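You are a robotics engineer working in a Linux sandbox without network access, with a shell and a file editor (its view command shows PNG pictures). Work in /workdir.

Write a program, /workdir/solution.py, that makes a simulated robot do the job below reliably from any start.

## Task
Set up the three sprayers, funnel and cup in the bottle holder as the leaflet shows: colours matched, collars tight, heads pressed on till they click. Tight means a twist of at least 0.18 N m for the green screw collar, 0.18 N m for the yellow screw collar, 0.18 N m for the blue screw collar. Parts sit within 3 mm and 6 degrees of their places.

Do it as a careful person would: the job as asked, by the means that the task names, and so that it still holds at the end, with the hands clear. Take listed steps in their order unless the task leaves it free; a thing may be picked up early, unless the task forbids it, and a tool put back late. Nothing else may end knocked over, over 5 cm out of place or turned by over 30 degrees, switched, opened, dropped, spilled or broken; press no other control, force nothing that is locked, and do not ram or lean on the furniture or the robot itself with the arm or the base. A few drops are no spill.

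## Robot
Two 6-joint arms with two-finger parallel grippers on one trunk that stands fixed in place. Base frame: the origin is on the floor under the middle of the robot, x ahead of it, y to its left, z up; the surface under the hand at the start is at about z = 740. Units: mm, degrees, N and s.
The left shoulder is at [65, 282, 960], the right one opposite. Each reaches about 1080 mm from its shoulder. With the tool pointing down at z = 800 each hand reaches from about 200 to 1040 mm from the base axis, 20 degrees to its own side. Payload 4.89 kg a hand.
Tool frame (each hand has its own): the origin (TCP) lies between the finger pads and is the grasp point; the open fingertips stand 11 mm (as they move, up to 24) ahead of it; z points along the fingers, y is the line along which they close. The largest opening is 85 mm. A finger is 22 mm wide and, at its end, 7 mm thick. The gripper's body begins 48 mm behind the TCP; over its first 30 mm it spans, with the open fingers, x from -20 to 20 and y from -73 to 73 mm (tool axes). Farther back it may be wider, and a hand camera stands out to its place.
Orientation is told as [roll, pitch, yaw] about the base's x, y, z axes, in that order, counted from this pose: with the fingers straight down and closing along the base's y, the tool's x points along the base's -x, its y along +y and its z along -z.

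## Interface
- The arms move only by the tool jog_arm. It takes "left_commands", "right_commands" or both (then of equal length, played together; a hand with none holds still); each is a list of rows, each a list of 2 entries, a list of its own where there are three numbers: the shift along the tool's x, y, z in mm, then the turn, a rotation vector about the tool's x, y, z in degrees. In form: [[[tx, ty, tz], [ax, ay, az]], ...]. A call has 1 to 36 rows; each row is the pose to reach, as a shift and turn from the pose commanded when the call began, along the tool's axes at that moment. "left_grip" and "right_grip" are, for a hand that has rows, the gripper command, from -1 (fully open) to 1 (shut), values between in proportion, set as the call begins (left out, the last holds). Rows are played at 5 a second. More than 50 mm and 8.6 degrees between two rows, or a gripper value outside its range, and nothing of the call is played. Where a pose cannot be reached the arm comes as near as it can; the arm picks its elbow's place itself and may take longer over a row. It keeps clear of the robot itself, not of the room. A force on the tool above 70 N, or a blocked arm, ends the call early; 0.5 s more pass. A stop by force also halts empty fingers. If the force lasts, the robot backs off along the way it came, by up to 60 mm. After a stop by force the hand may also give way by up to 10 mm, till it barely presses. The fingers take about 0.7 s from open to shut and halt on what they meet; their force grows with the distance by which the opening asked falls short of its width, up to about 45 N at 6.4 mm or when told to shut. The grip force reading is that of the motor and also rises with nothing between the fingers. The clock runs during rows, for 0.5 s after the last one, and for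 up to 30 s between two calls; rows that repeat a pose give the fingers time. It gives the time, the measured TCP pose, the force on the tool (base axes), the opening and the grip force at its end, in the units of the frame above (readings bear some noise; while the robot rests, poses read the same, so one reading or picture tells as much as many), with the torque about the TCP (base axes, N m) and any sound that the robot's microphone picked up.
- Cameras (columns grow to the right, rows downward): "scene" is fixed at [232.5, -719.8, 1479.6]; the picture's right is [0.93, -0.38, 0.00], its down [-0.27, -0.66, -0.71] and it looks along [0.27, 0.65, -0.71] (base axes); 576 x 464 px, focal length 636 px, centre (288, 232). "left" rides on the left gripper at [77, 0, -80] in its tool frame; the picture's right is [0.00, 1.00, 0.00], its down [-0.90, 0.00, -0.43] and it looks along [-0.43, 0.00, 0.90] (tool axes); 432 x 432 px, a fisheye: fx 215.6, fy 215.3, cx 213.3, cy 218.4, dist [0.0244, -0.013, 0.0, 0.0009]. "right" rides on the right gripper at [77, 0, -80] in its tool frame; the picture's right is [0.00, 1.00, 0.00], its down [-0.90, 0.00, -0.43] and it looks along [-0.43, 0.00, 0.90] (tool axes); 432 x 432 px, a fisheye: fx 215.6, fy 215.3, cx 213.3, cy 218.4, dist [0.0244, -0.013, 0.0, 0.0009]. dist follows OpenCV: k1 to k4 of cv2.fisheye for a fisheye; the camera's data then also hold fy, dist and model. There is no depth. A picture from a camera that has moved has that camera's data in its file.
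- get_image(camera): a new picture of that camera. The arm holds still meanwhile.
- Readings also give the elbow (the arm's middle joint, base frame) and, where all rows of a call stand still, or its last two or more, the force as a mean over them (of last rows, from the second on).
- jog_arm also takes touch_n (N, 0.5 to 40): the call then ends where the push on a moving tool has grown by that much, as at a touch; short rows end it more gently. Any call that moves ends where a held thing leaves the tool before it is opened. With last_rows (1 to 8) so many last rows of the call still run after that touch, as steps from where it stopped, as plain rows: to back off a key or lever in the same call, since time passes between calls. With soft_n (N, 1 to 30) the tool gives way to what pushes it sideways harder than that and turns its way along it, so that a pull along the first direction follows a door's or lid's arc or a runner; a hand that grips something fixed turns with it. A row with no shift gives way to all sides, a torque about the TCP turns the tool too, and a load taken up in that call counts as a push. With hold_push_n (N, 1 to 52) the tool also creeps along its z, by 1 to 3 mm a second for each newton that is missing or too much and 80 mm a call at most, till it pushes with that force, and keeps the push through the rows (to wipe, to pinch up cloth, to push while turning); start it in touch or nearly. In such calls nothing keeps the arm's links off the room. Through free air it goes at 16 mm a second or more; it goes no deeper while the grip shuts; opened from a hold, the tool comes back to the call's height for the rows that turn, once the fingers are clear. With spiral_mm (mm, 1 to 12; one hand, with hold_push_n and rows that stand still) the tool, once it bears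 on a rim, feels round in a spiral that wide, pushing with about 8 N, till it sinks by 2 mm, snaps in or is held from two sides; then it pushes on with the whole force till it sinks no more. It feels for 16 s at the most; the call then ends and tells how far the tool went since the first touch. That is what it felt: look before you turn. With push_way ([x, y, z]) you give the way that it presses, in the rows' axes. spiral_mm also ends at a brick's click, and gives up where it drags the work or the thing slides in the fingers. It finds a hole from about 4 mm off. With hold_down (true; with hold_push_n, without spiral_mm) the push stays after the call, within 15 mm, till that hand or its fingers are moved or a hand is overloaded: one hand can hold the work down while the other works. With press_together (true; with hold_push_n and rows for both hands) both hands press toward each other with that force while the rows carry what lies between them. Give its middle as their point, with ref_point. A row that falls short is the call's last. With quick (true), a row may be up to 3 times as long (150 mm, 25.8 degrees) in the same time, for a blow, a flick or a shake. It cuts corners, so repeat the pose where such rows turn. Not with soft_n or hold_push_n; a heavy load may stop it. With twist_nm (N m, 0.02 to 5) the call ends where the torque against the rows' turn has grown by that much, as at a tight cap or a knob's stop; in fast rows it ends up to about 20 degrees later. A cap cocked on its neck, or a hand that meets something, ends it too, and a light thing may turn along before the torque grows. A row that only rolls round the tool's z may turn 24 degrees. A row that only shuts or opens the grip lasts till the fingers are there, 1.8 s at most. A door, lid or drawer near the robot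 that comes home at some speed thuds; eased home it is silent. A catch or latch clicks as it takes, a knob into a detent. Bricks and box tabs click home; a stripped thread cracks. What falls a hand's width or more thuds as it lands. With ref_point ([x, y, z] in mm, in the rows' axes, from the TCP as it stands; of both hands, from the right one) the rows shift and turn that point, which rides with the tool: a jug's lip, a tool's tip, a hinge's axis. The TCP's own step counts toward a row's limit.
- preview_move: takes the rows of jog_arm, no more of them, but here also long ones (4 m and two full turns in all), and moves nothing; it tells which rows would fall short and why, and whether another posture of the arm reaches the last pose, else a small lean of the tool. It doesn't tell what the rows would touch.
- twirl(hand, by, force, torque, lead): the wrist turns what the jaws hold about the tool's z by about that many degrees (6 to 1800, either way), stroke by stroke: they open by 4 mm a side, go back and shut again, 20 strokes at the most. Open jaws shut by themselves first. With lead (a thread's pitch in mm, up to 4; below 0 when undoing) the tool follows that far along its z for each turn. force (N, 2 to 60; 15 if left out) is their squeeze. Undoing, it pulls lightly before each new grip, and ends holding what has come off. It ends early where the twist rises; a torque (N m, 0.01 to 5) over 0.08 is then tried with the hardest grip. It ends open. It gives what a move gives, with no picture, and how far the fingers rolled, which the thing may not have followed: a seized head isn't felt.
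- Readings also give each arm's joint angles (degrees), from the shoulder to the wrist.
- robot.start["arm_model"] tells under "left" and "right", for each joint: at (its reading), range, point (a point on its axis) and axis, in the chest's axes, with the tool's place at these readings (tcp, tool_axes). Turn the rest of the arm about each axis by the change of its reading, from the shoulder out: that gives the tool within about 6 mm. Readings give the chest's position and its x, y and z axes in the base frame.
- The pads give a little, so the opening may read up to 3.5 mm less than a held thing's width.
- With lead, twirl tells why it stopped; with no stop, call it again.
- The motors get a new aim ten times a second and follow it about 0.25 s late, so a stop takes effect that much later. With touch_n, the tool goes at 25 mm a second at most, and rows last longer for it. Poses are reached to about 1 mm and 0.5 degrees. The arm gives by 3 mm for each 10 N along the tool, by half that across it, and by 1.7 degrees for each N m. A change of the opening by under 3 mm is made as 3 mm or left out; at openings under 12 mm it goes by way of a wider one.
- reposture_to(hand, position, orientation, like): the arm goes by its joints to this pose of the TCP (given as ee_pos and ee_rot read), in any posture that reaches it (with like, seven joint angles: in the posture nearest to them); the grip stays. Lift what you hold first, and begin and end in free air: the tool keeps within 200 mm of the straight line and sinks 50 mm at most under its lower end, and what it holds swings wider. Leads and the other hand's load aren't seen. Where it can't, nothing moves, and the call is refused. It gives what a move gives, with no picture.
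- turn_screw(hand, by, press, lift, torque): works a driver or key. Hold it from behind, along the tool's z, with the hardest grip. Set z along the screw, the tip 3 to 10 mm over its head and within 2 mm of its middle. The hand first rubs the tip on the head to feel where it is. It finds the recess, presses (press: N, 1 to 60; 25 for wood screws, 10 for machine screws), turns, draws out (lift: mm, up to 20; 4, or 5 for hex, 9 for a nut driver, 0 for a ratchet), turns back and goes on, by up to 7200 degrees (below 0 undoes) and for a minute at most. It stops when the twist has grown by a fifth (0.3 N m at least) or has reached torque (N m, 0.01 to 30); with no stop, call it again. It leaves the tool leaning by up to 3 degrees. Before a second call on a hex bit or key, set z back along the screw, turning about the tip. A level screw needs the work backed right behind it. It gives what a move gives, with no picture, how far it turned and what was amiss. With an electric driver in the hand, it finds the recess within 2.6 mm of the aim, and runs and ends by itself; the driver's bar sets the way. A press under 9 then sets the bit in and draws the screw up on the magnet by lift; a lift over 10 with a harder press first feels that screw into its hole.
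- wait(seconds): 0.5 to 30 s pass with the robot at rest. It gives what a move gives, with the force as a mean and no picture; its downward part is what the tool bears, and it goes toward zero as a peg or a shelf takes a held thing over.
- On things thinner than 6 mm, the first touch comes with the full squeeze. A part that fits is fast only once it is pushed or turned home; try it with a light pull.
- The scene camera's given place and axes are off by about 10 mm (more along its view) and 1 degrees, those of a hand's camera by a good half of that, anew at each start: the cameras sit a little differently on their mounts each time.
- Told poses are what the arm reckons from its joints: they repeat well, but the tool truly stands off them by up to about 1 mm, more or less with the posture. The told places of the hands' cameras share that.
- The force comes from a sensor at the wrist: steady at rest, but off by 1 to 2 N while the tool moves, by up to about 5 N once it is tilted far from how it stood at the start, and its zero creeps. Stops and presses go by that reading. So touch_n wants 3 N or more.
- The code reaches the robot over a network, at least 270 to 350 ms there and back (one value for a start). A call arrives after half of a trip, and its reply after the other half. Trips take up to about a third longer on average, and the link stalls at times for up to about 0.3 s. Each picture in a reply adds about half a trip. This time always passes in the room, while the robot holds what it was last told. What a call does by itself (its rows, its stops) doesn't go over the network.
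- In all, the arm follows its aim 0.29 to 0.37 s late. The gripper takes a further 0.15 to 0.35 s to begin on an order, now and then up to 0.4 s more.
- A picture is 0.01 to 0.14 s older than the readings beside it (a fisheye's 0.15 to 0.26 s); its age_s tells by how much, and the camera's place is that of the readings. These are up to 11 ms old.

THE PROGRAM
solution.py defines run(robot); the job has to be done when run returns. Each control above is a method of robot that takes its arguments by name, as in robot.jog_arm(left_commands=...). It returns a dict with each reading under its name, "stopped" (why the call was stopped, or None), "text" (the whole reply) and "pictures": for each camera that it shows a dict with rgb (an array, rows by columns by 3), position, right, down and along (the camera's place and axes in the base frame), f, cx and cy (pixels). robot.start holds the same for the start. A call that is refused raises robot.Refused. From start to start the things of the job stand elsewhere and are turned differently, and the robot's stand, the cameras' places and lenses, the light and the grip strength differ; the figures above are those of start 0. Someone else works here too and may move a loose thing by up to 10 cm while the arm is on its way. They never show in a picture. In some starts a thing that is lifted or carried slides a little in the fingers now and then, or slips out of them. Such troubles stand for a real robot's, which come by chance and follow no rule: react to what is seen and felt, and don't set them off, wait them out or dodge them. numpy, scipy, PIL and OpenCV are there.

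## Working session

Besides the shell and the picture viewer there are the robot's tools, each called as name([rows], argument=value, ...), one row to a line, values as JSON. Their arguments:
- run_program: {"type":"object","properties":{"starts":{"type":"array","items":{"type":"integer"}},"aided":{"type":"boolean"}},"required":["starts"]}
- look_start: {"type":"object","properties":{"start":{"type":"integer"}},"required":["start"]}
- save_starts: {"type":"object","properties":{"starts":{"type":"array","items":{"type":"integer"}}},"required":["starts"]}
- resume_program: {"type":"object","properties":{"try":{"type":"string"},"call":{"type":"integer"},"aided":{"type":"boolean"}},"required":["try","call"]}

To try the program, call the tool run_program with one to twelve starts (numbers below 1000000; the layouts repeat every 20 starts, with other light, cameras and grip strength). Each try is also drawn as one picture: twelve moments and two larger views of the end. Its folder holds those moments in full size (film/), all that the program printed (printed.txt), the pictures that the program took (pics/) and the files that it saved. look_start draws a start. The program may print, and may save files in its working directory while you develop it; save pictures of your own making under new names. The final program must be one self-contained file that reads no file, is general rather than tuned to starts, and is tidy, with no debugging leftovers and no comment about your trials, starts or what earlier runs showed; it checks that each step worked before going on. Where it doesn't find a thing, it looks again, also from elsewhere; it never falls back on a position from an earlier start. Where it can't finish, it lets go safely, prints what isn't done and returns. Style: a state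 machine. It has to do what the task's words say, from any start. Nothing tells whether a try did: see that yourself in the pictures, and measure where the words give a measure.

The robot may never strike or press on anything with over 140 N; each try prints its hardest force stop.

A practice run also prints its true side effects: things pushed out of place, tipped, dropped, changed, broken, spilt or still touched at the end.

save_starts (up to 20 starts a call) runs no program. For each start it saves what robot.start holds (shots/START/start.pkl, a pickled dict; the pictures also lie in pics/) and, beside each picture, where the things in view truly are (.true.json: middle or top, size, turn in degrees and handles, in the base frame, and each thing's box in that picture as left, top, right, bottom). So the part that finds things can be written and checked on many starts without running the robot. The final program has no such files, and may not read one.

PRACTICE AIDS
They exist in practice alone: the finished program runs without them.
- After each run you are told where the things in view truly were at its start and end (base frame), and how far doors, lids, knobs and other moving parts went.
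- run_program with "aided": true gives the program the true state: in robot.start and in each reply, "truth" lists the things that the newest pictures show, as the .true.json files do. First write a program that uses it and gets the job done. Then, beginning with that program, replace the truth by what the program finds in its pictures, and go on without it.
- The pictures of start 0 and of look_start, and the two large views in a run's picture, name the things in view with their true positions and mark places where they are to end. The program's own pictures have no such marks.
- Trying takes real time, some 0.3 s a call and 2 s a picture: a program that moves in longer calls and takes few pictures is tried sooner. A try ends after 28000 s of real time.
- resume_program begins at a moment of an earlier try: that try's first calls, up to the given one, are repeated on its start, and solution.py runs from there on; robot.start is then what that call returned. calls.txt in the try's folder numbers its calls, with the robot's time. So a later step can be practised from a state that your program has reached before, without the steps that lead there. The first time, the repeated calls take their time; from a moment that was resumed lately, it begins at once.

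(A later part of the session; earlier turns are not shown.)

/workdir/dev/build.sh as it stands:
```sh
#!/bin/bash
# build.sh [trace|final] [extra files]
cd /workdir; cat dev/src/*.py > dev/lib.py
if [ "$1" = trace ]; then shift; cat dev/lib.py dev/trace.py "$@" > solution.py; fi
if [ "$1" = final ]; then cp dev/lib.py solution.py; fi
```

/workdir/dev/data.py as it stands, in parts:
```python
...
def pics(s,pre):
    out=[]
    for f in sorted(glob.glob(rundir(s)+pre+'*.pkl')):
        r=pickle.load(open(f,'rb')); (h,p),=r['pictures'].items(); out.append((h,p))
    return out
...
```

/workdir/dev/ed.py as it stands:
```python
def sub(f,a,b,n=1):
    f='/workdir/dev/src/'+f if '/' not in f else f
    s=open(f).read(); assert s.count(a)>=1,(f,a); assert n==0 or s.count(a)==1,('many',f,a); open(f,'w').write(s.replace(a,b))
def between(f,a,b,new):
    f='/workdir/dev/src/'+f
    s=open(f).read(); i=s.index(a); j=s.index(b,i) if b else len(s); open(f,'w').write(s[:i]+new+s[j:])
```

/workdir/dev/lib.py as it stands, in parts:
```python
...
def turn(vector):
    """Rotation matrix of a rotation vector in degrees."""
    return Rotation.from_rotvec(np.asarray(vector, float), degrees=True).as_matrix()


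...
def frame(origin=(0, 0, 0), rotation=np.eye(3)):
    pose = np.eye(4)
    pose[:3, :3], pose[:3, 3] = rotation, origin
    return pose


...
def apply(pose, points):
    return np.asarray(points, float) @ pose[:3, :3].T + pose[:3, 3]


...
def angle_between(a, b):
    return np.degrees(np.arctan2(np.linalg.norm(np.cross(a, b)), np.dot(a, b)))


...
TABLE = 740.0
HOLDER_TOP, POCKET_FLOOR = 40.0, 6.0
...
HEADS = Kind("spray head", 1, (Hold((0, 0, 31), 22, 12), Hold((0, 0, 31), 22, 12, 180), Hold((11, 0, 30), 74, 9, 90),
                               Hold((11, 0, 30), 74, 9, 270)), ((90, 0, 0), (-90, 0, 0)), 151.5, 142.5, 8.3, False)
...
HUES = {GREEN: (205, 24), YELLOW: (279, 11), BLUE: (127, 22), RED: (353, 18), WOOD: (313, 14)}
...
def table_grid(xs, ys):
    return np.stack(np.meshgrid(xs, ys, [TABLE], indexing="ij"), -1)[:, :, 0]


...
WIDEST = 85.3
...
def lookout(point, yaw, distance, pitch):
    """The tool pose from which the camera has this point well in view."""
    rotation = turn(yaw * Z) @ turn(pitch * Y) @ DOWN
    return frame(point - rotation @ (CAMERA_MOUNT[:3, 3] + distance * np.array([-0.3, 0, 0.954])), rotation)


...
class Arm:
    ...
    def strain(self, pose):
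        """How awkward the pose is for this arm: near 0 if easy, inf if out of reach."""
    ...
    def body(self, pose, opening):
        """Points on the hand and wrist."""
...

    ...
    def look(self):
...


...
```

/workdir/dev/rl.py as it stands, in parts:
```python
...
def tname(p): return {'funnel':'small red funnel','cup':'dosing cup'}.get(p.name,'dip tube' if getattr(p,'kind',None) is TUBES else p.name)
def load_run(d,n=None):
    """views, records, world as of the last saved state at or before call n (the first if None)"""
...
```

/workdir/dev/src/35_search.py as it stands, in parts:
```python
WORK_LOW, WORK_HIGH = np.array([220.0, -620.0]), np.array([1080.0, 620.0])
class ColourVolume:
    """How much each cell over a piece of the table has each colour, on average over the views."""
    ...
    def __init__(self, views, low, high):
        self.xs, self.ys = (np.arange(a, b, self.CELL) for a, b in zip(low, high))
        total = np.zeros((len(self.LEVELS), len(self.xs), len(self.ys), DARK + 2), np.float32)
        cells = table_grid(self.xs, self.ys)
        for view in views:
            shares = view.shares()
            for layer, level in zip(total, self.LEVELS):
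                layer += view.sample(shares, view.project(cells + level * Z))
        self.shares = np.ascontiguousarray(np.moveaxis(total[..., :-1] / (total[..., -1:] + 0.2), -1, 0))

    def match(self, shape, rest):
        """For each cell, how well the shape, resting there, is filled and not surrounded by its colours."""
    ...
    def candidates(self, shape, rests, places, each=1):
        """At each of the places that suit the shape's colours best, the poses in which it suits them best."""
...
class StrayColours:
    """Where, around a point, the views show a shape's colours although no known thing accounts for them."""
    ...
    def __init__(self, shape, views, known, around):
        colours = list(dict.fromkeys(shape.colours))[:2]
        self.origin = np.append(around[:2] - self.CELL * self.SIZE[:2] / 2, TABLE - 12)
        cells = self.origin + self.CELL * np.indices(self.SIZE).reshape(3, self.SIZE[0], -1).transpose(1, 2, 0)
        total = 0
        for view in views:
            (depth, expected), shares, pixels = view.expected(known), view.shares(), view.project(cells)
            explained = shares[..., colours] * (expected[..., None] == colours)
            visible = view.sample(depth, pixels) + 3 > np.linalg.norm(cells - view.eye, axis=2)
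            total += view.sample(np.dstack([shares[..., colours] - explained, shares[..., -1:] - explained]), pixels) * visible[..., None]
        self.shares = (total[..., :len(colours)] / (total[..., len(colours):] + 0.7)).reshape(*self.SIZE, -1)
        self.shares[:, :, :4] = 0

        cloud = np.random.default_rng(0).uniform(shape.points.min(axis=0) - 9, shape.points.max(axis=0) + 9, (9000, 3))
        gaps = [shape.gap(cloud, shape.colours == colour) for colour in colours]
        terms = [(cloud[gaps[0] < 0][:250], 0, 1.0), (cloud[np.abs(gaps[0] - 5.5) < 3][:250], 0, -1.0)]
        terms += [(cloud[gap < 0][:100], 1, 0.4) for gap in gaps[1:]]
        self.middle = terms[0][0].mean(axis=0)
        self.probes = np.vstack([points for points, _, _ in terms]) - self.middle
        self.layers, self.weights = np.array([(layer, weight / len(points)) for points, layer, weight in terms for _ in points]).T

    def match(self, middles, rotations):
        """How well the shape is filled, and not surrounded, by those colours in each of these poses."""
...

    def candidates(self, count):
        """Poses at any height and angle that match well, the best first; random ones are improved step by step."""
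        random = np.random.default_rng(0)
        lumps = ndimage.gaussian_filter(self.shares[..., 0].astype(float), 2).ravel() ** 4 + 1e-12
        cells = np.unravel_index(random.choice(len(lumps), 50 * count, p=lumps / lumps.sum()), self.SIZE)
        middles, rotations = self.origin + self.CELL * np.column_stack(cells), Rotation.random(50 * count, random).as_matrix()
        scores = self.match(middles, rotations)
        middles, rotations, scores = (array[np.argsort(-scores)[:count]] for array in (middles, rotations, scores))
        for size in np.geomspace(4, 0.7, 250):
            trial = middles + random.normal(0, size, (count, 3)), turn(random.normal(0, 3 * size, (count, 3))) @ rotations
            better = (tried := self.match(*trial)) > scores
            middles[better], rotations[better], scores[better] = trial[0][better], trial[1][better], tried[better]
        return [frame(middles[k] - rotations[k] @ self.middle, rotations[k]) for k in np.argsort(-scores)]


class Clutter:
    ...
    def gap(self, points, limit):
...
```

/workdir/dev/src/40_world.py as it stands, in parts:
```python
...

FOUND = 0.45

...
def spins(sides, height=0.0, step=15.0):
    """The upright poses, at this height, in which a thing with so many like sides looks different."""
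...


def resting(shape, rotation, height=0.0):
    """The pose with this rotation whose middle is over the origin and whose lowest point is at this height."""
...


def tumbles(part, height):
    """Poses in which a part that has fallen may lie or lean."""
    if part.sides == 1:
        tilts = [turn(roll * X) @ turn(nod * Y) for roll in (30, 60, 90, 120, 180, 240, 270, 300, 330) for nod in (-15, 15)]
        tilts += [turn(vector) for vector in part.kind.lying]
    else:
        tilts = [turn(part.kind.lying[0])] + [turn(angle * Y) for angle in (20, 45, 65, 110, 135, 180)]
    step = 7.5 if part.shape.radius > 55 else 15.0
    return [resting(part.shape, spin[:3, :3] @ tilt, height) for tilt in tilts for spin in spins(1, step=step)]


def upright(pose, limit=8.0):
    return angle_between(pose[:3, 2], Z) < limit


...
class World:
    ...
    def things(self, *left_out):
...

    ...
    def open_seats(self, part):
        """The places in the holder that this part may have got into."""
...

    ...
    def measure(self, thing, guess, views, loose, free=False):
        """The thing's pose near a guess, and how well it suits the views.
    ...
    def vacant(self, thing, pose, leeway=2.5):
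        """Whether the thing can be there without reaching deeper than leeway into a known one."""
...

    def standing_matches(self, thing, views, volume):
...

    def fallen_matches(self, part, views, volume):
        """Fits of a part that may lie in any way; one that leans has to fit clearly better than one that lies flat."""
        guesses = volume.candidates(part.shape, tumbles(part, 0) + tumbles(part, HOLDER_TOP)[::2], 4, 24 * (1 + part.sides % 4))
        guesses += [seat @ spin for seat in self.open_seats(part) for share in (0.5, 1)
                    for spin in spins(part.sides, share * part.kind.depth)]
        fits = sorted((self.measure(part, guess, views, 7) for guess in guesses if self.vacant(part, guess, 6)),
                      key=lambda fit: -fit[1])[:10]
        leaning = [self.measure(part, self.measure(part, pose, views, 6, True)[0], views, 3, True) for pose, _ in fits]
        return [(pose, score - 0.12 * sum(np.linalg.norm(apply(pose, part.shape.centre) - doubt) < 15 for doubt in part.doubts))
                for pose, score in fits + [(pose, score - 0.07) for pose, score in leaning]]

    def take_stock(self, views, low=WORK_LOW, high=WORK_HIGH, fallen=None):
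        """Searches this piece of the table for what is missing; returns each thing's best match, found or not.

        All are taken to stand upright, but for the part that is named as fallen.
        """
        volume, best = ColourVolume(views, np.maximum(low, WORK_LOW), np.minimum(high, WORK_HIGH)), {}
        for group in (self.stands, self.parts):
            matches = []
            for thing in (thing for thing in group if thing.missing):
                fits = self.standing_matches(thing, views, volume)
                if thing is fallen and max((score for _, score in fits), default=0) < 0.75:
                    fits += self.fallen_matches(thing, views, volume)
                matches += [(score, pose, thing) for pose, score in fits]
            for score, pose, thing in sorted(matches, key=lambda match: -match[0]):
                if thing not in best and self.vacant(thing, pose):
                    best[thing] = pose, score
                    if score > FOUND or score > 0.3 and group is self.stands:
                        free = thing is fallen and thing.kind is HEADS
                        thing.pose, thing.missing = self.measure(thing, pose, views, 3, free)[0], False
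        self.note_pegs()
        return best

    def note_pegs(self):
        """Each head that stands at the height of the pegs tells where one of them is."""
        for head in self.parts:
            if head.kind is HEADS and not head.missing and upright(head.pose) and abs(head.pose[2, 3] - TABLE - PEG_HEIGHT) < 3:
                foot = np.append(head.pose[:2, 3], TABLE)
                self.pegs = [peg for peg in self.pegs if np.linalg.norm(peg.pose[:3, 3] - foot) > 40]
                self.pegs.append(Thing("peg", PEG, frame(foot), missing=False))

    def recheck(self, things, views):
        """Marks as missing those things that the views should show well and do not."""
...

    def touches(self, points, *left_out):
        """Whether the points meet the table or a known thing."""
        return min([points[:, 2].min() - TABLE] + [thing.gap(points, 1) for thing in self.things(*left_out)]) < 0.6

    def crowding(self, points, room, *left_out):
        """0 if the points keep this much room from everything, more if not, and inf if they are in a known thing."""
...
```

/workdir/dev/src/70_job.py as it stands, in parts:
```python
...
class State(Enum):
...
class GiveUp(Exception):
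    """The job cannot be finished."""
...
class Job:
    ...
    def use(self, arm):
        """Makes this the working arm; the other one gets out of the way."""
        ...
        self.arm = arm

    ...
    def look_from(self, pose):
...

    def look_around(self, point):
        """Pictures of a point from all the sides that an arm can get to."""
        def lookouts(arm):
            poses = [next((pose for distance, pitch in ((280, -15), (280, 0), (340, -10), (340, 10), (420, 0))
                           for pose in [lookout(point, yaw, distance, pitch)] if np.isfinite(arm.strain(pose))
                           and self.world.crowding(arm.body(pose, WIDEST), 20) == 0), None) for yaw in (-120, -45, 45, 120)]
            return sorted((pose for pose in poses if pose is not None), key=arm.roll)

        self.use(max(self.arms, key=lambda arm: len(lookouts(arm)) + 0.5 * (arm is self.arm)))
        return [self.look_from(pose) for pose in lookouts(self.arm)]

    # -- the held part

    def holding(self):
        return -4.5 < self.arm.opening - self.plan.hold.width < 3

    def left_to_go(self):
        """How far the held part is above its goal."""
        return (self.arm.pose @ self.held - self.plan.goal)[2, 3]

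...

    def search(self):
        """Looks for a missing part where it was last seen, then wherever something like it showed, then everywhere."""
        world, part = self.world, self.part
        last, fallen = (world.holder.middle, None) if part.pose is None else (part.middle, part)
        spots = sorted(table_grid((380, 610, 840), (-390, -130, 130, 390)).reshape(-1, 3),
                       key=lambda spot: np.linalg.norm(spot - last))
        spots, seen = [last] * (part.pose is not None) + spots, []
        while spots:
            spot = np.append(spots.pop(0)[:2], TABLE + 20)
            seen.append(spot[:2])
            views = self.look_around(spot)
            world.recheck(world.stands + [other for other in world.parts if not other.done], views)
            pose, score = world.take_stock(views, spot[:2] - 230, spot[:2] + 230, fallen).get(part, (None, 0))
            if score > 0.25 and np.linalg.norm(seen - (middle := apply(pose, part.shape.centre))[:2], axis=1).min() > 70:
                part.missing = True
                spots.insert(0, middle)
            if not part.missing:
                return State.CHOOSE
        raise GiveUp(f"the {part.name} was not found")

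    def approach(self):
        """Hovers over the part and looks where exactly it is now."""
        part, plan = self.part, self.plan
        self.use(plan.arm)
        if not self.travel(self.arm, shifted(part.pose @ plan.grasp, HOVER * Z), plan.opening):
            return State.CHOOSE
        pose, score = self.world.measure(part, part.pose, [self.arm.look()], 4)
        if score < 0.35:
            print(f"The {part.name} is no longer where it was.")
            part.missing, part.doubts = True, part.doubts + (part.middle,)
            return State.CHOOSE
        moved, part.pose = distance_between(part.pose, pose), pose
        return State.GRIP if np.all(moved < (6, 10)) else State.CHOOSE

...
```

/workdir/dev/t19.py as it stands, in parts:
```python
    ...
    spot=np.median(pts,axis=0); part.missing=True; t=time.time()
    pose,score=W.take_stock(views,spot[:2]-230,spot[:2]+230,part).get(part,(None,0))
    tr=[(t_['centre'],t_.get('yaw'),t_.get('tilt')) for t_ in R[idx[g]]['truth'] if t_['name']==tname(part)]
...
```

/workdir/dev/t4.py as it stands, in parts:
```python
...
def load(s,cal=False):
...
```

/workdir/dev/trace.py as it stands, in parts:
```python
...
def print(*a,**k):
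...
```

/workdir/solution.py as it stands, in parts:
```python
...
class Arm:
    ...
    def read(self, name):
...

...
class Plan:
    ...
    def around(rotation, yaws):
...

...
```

```bash
cd /workdir/dev && python - <<'E'
from ed import *
sub('35_search.py','''        return [frame(middles[k] - rotations[k] @ self.middle, rotations[k]) for k in np.argsort(-scores)]
''','''        order = np.argsort(-scores)
        features = np.column_stack([middles / 10, 3 * rotations[:, :, 2], 3 * rotations[:, :, 0] * bool(sides)])[order]
        distinct = np.sort(np.unique(features.round(), axis=0, return_index=True)[1])
        return [frame(middles[k] - rotations[k] @ self.middle, rotations[k]) for k in order[distinct]]
''')
sub('35_search.py','''    def candidates(self, count):
        """Poses at any height and angle that match well, the best first; random ones are improved step by step."""''','''    def candidates(self, sides, count=200):
        """Distinct poses, at any height and angle, that match well, the best first; random ones are improved step by step."""''')
between('40_world.py','def tumbles','def upright','''def tumbles(part, height):
    """Poses in which a part that has fallen may lie or lean."""
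    tilts = [turn(vector) for vector in part.kind.lying]
    if part.sides != 1:
        tilts += [turn(angle * Y) for angle in (20, 45, 65, 110, 135, 180)]
    step = 7.5 if part.shape.radius > 55 else 15.0
    return [resting(part.shape, spin[:3, :3] @ tilt, height) for tilt in tilts for spin in spins(1, step=step)]


''')
between('40_world.py','    def fallen_matches','    def note_pegs','''    def fallen_matches(self, part, views, volume):
        """Fits of a part that may lie in any way; one that leans has to fit clearly better than one that lies flat."""
        def best_fits(guesses, free):
            fits = [self.measure(part, guess, views, 7, free) for guess in guesses if self.vacant(part, guess, 6)]
            return sorted(fits, key=lambda fit: -fit[1])[:10]

        def doubt(pose):
            missed = sum(np.linalg.norm(apply(pose, part.shape.centre) - place) < 15 for place in part.doubts)
            return 0.12 * missed + 0.2 * (not self.touches(apply(pose, part.shape.skin), part, room=4))

        perched = [seat @ spin for seat in self.open_seats(part) for share in (0.5, 1)
                   for spin in spins(part.sides, share * part.kind.depth)]
        flat = best_fits(perched + volume.candidates(part.shape, tumbles(part, 0) + tumbles(part, HOLDER_TOP)[::2], 4, 24), False)
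        wedged = [part.pose]
        if part.shape.colours[0] in HUES:
            wedged += StrayColours(part.shape, views, self.things(part), volume.middle).candidates(part.sides)[:80]
        leaning = [self.measure(part, self.measure(part, pose, views, 6, True)[0], views, 3, True)
                   for pose, _ in flat + best_fits(wedged, True)]
        return [(pose, score - doubt(pose)) for pose, score in flat + [(pose, score - 0.07) for pose, score in leaning]]

    def take_stock(self, views, around=None, fallen=None):
        """Searches the table, or the piece around a point, for what is missing; returns each thing's best match.

        All are taken to stand upright, but for the part that is named as fallen.
        """
        low, high = (WORK_LOW, WORK_HIGH) if around is None else np.clip([around[:2] - 230, around[:2] + 230], WORK_LOW, WORK_HIGH)
        volume, best = ColourVolume(views, low, high), {}
        for group in (self.stands, self.parts):
            matches = []
            for thing in (thing for thing in group if thing.missing):
                fits = self.standing_matches(thing, views, volume)
                if thing is fallen and max((score for _, score in fits), default=0) < SURE:
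                    fits += self.fallen_matches(thing, views, volume)
                matches += [(score, pose, thing) for pose, score in fits]
            for score, pose, thing in sorted(matches, key=lambda match: -match[0]):
                if thing not in best and self.vacant(thing, pose):
                    best[thing] = pose, score
                    if score > FOUND or score > 0.3 and group is self.stands:
                        free = thing is fallen and thing.kind is HEADS
                        thing.pose, thing.missing = self.measure(thing, pose, views, 3, free)[0], False
        self.note_pegs()
        return best

''')
sub('40_world.py','FOUND = 0.45','HINT, FOUND, SURE = 0.2, 0.45, 0.75  # how well a model has to suit the pictures')
sub('40_world.py','''    def touches(self, points, *left_out):
        """Whether the points meet the table or a known thing."""
        return min([points[:, 2].min() - TABLE] + [thing.gap(points, 1) for thing in self.things(*left_out)]) < 0.6''','''    def touches(self, points, *left_out, room=0.6):
        """Whether the points meet the table or a known thing."""
        return min([points[:, 2].min() - TABLE] + [thing.gap(points, room) for thing in self.things(*left_out)]) < room''')
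sub('35_search.py','''        self.xs, self.ys = (np.arange(a, b, self.CELL) for a, b in zip(low, high))
''','''        self.xs, self.ys = (np.arange(a, b, self.CELL) for a, b in zip(low, high))
        self.middle = np.add(low, high) / 2
''')
sub('35_search.py','self.origin = np.append(around[:2] - self.CELL','self.origin = np.append(around - self.CELL')
between('70_job.py','    def look_around','    # -- the held part','''    def look_around(self, point, steep=False):
        """Pictures of a point from all the sides that an arm can get to; steep ones see down between tall things."""
        yaws, lean = ((-135, -80, 0, 80), 10) if steep else ((-120, -45, 45, 120), -15)

        def lookouts(arm):
            poses = [next((pose for distance, pitch in ((280, lean), (280, 0), (340, -10), (340, 10), (420, 0))
                           for pose in [lookout(point, yaw, distance, pitch)] if np.isfinite(arm.strain(pose))
                           and self.world.crowding(arm.body(pose, WIDEST), 20) == 0), None) for yaw in yaws]
            return sorted((pose for pose in poses if pose is not None), key=arm.roll)

        self.use(max(self.arms, key=lambda arm: len(lookouts(arm)) + 0.5 * (arm is self.arm)))
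        return [self.look_from(pose) for pose in lookouts(self.arm)]

''')
between('70_job.py','    def search(self):','    def approach','''    def search(self):
        """Looks for a missing part where it was last seen, then everywhere; a doubtful sighting gets a second look."""
        world, part = self.world, self.part
        last = world.holder.middle if part.pose is None else part.middle
        spots = sorted(table_grid((380, 610, 840), (-390, -130, 130, 390)).reshape(-1, 3),
                       key=lambda spot: np.linalg.norm(spot - last))
        for spot in [last] + spots:
            views = self.look_around(np.append(spot[:2], TABLE + 20))
            world.recheck(world.stands + [other for other in world.parts if not other.done], views)
            pose, score = world.take_stock(views, spot, part).get(part, (None, 0))
            if score > HINT and (score < SURE or np.linalg.norm((apply(pose, part.shape.centre) - spot)[:2]) > 70):
                part.pose, part.missing = pose, True
                world.take_stock(views + self.look_around(part.middle, steep=True), part.middle, part)
            if not part.missing:
                return State.CHOOSE
        raise GiveUp(f"the {part.name} was not found")

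''')
sub('40_world.py','        wedged = [part.pose]\n','        wedged = [] if part.pose is None else [part.pose]\n')
sub('/workdir/dev/t19.py','spot[:2]-230,spot[:2]+230,part','spot,part')
E
bash build.sh; cat > t26.py <<'E'
# t26.py RUN...: replays the first look of every SEARCH
from rl import *
for run in sys.argv[1:]:
    R=pickle.load(open(run+'/pics.pkl','rb')); seen=set()
    for i,r in enumerate(R):
        if r['state']=='SEARCH' and R[i-1]['state']!='SEARCH' and r['part'] not in seen:
            name=r['part']; seen.add(name); idx=[k for k in range(i,i+4) if R[k]['state']=='SEARCH']
            V,_,W=load_run(run,r['n']); part=[p for p in W.parts if p.name==name][0]; part.tries=1; part.missing=True
            views=[V[k] for k in idx]; t=time.time(); spot=part.middle
            pose,score=W.take_stock(views,spot,part).get(part,(None,0))
            c=apply(pose,part.shape.centre) if pose is not None else spot
            tr=min([(t_['centre'],t_.get('tilt')) for t_ in r['truth'] if t_['name']==tname(part)] or [([0,0,0],0)],key=lambda t:np.linalg.norm(c-t[0]))
            print(run[-11:],'%-20s %.2f err %.1f'%(name,score,np.linalg.norm(c-tr[0])),'tilt',None if pose is None else round(angle_between(pose[:3,2],Z)),tr,'%.0fs'%(time.time()-t),flush=True)
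E
export OMP_NUM_THREADS=1; (python t26.py ../runs/018_start{0,1,13,15} > /tmp/o1 2>&1 & python t26.py ../runs/018_start{2,5,6,9} > /tmp/o2 2>&1; wait); cat /tmp/o1 /tmp/o2
```

```text
/018_start0 funnel               0.90 err 1.1 tilt 0 ([516.0, -64.0, 771.0], 0) 1s
/018_start0 green bottle         0.91 err 1.6 tilt 90 ([500.0, 159.0, 762.0], 90) 38s
/018_start0 blue neck ring       0.88 err 0.6 tilt 0 ([623.0, 112.0, 785.0], 0) 1s
/018_start0 green neck ring      0.92 err 0.3 tilt 0 ([780.0, 138.0, 745.0], 180) 1s
/018_start0 yellow dip tube      0.70 err 0.9 tilt 0 ([680.0, 0.0, 816.0], 0) 21s
/018_start0 blue dip tube        0.25 err 143.5 tilt 135 ([680.0, 0.0, 816.0], 0) 19s
/018_start0 yellow screw collar  0.83 err 0.9 tilt 0 ([680.0, 0.0, 880.0], 0) 1s
/018_start0 green screw collar   0.81 err 0.7 tilt 0 ([680.0, 90.0, 880.0], 0) 1s
/018_start0 blue screw collar    0.79 err 1.0 tilt 0 ([680.0, -90.0, 880.0], 0) 1s
/018_start0 blue spray head      0.76 err 1.2 tilt 175 ([661.0, -171.0, 769.0], 175) 35s
/018_start0 green spray head     0.79 err 1.7 tilt 90 ([796.0, -109.0, 751.0], 91) 32s
/018_start1 yellow bottle        0.55 err 2.4 tilt 82 ([779.0, 2.0, 775.0], 78) 36s
/018_start1 green screw collar   0.87 err 1.1 tilt 0 ([547.0, -14.0, 757.0], 0) 1s
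/018_start1 green spray head     0.65 err 1.5 tilt 92 ([699.0, -17.0, 790.0], 94) 22s
018_start13 green screw collar   0.73 err 2.1 tilt 130 ([629.0, -110.0, 796.0], 134) 26s
018_start13 yellow screw collar  0.74 err 1.6 tilt 135 ([741.0, -98.0, 756.0], 134) 24s
018_start15 cup                  0.65 err 1.1 tilt 0 ([440.0, -12.0, 768.0], 0) 14s
018_start15 yellow neck ring     0.74 err 1.5 tilt 180 ([562.0, -50.0, 745.0], 180) 22s
018_start15 green neck ring      0.62 err 1.3 tilt 0 ([681.0, 41.0, 849.0], 0) 17s
/018_start2 yellow neck ring     0.84 err 0.5 tilt 0 ([560.0, 120.0, 745.0], 0) 1s
/018_start2 blue neck ring       0.90 err 0.5 tilt 0 ([548.0, -58.0, 745.0], 0) 1s
/018_start2 yellow dip tube      0.68 err 1.1 tilt 0 ([680.0, 1.0, 816.0], 0) 22s
/018_start2 blue dip tube        0.72 err 0.5 tilt 86 ([769.0, -45.0, 748.0], 86) 23s
/018_start5 blue dip tube        0.74 err 1.4 tilt 0 ([781.0, 10.0, 816.0], 0) 21s
/018_start5 blue screw collar    0.94 err 2.2 tilt 0 ([628.0, -43.0, 757.0], 0) 1s
/018_start5 green screw collar   0.86 err 1.3 tilt 90 ([877.0, 7.0, 757.0], 90) 22s
/018_start5 yellow spray head    0.72 err 1.3 tilt 96 ([767.0, 52.0, 863.0], 97) 36s
/018_start5 yellow screw collar  0.72 err 0.9 tilt 4 ([780.0, 106.0, 875.0], 3) 20s
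/018_start5 yellow dip tube      0.27 err 162.1 tilt 110 ([781.0, 9.0, 816.0], 1) 20s
/018_start6 funnel               0.80 err 1.3 tilt 26 ([781.0, 136.0, 775.0], 30) 25s
/018_start6 yellow bottle        0.77 err 0.9 tilt 90 ([898.0, 232.0, 762.0], 90) 37s
/018_start9 yellow neck ring     0.89 err 1.4 tilt 0 ([503.0, -148.0, 745.0], 0) 1s
/018_start9 green neck ring      0.85 err 0.7 tilt 0 ([510.0, -9.0, 745.0], 0) 1s
/018_start9 blue dip tube        0.71 err 1.0 tilt 0 ([680.0, -189.0, 816.0], 0) 22s
/018_start9 blue screw collar    0.90 err 1.1 tilt 90 ([450.0, -72.0, 757.0], 90) 21s
/018_start9 yellow screw collar  0.86 err 0.9 tilt 90 ([787.0, -115.0, 757.0], 90) 20s
/018_start9 yellow spray head    0.76 err 0.8 tilt 117 ([643.0, -143.0, 818.0], 119) 38s
/018_start9 blue spray head      0.68 err 1096.9 tilt 90 ([0, 0, 0], 0) 30s
```

```bash
cd /workdir && sed -i 's/^DROP_CHANCE=.*/DROP_CHANCE={FUNNELS:.1,CUPS:.15,BOTTLES:.08,RINGS:.15,TUBES:.3,COLLARS:.35,HEADS:.6}/; s/^SEED=.*/SEED=3/' dev/drop1.py && bash dev/build.sh trace dev/drop1.py && python -c "import ast;ast.parse(open('solution.py').read())"
```

```text
(no output)
```

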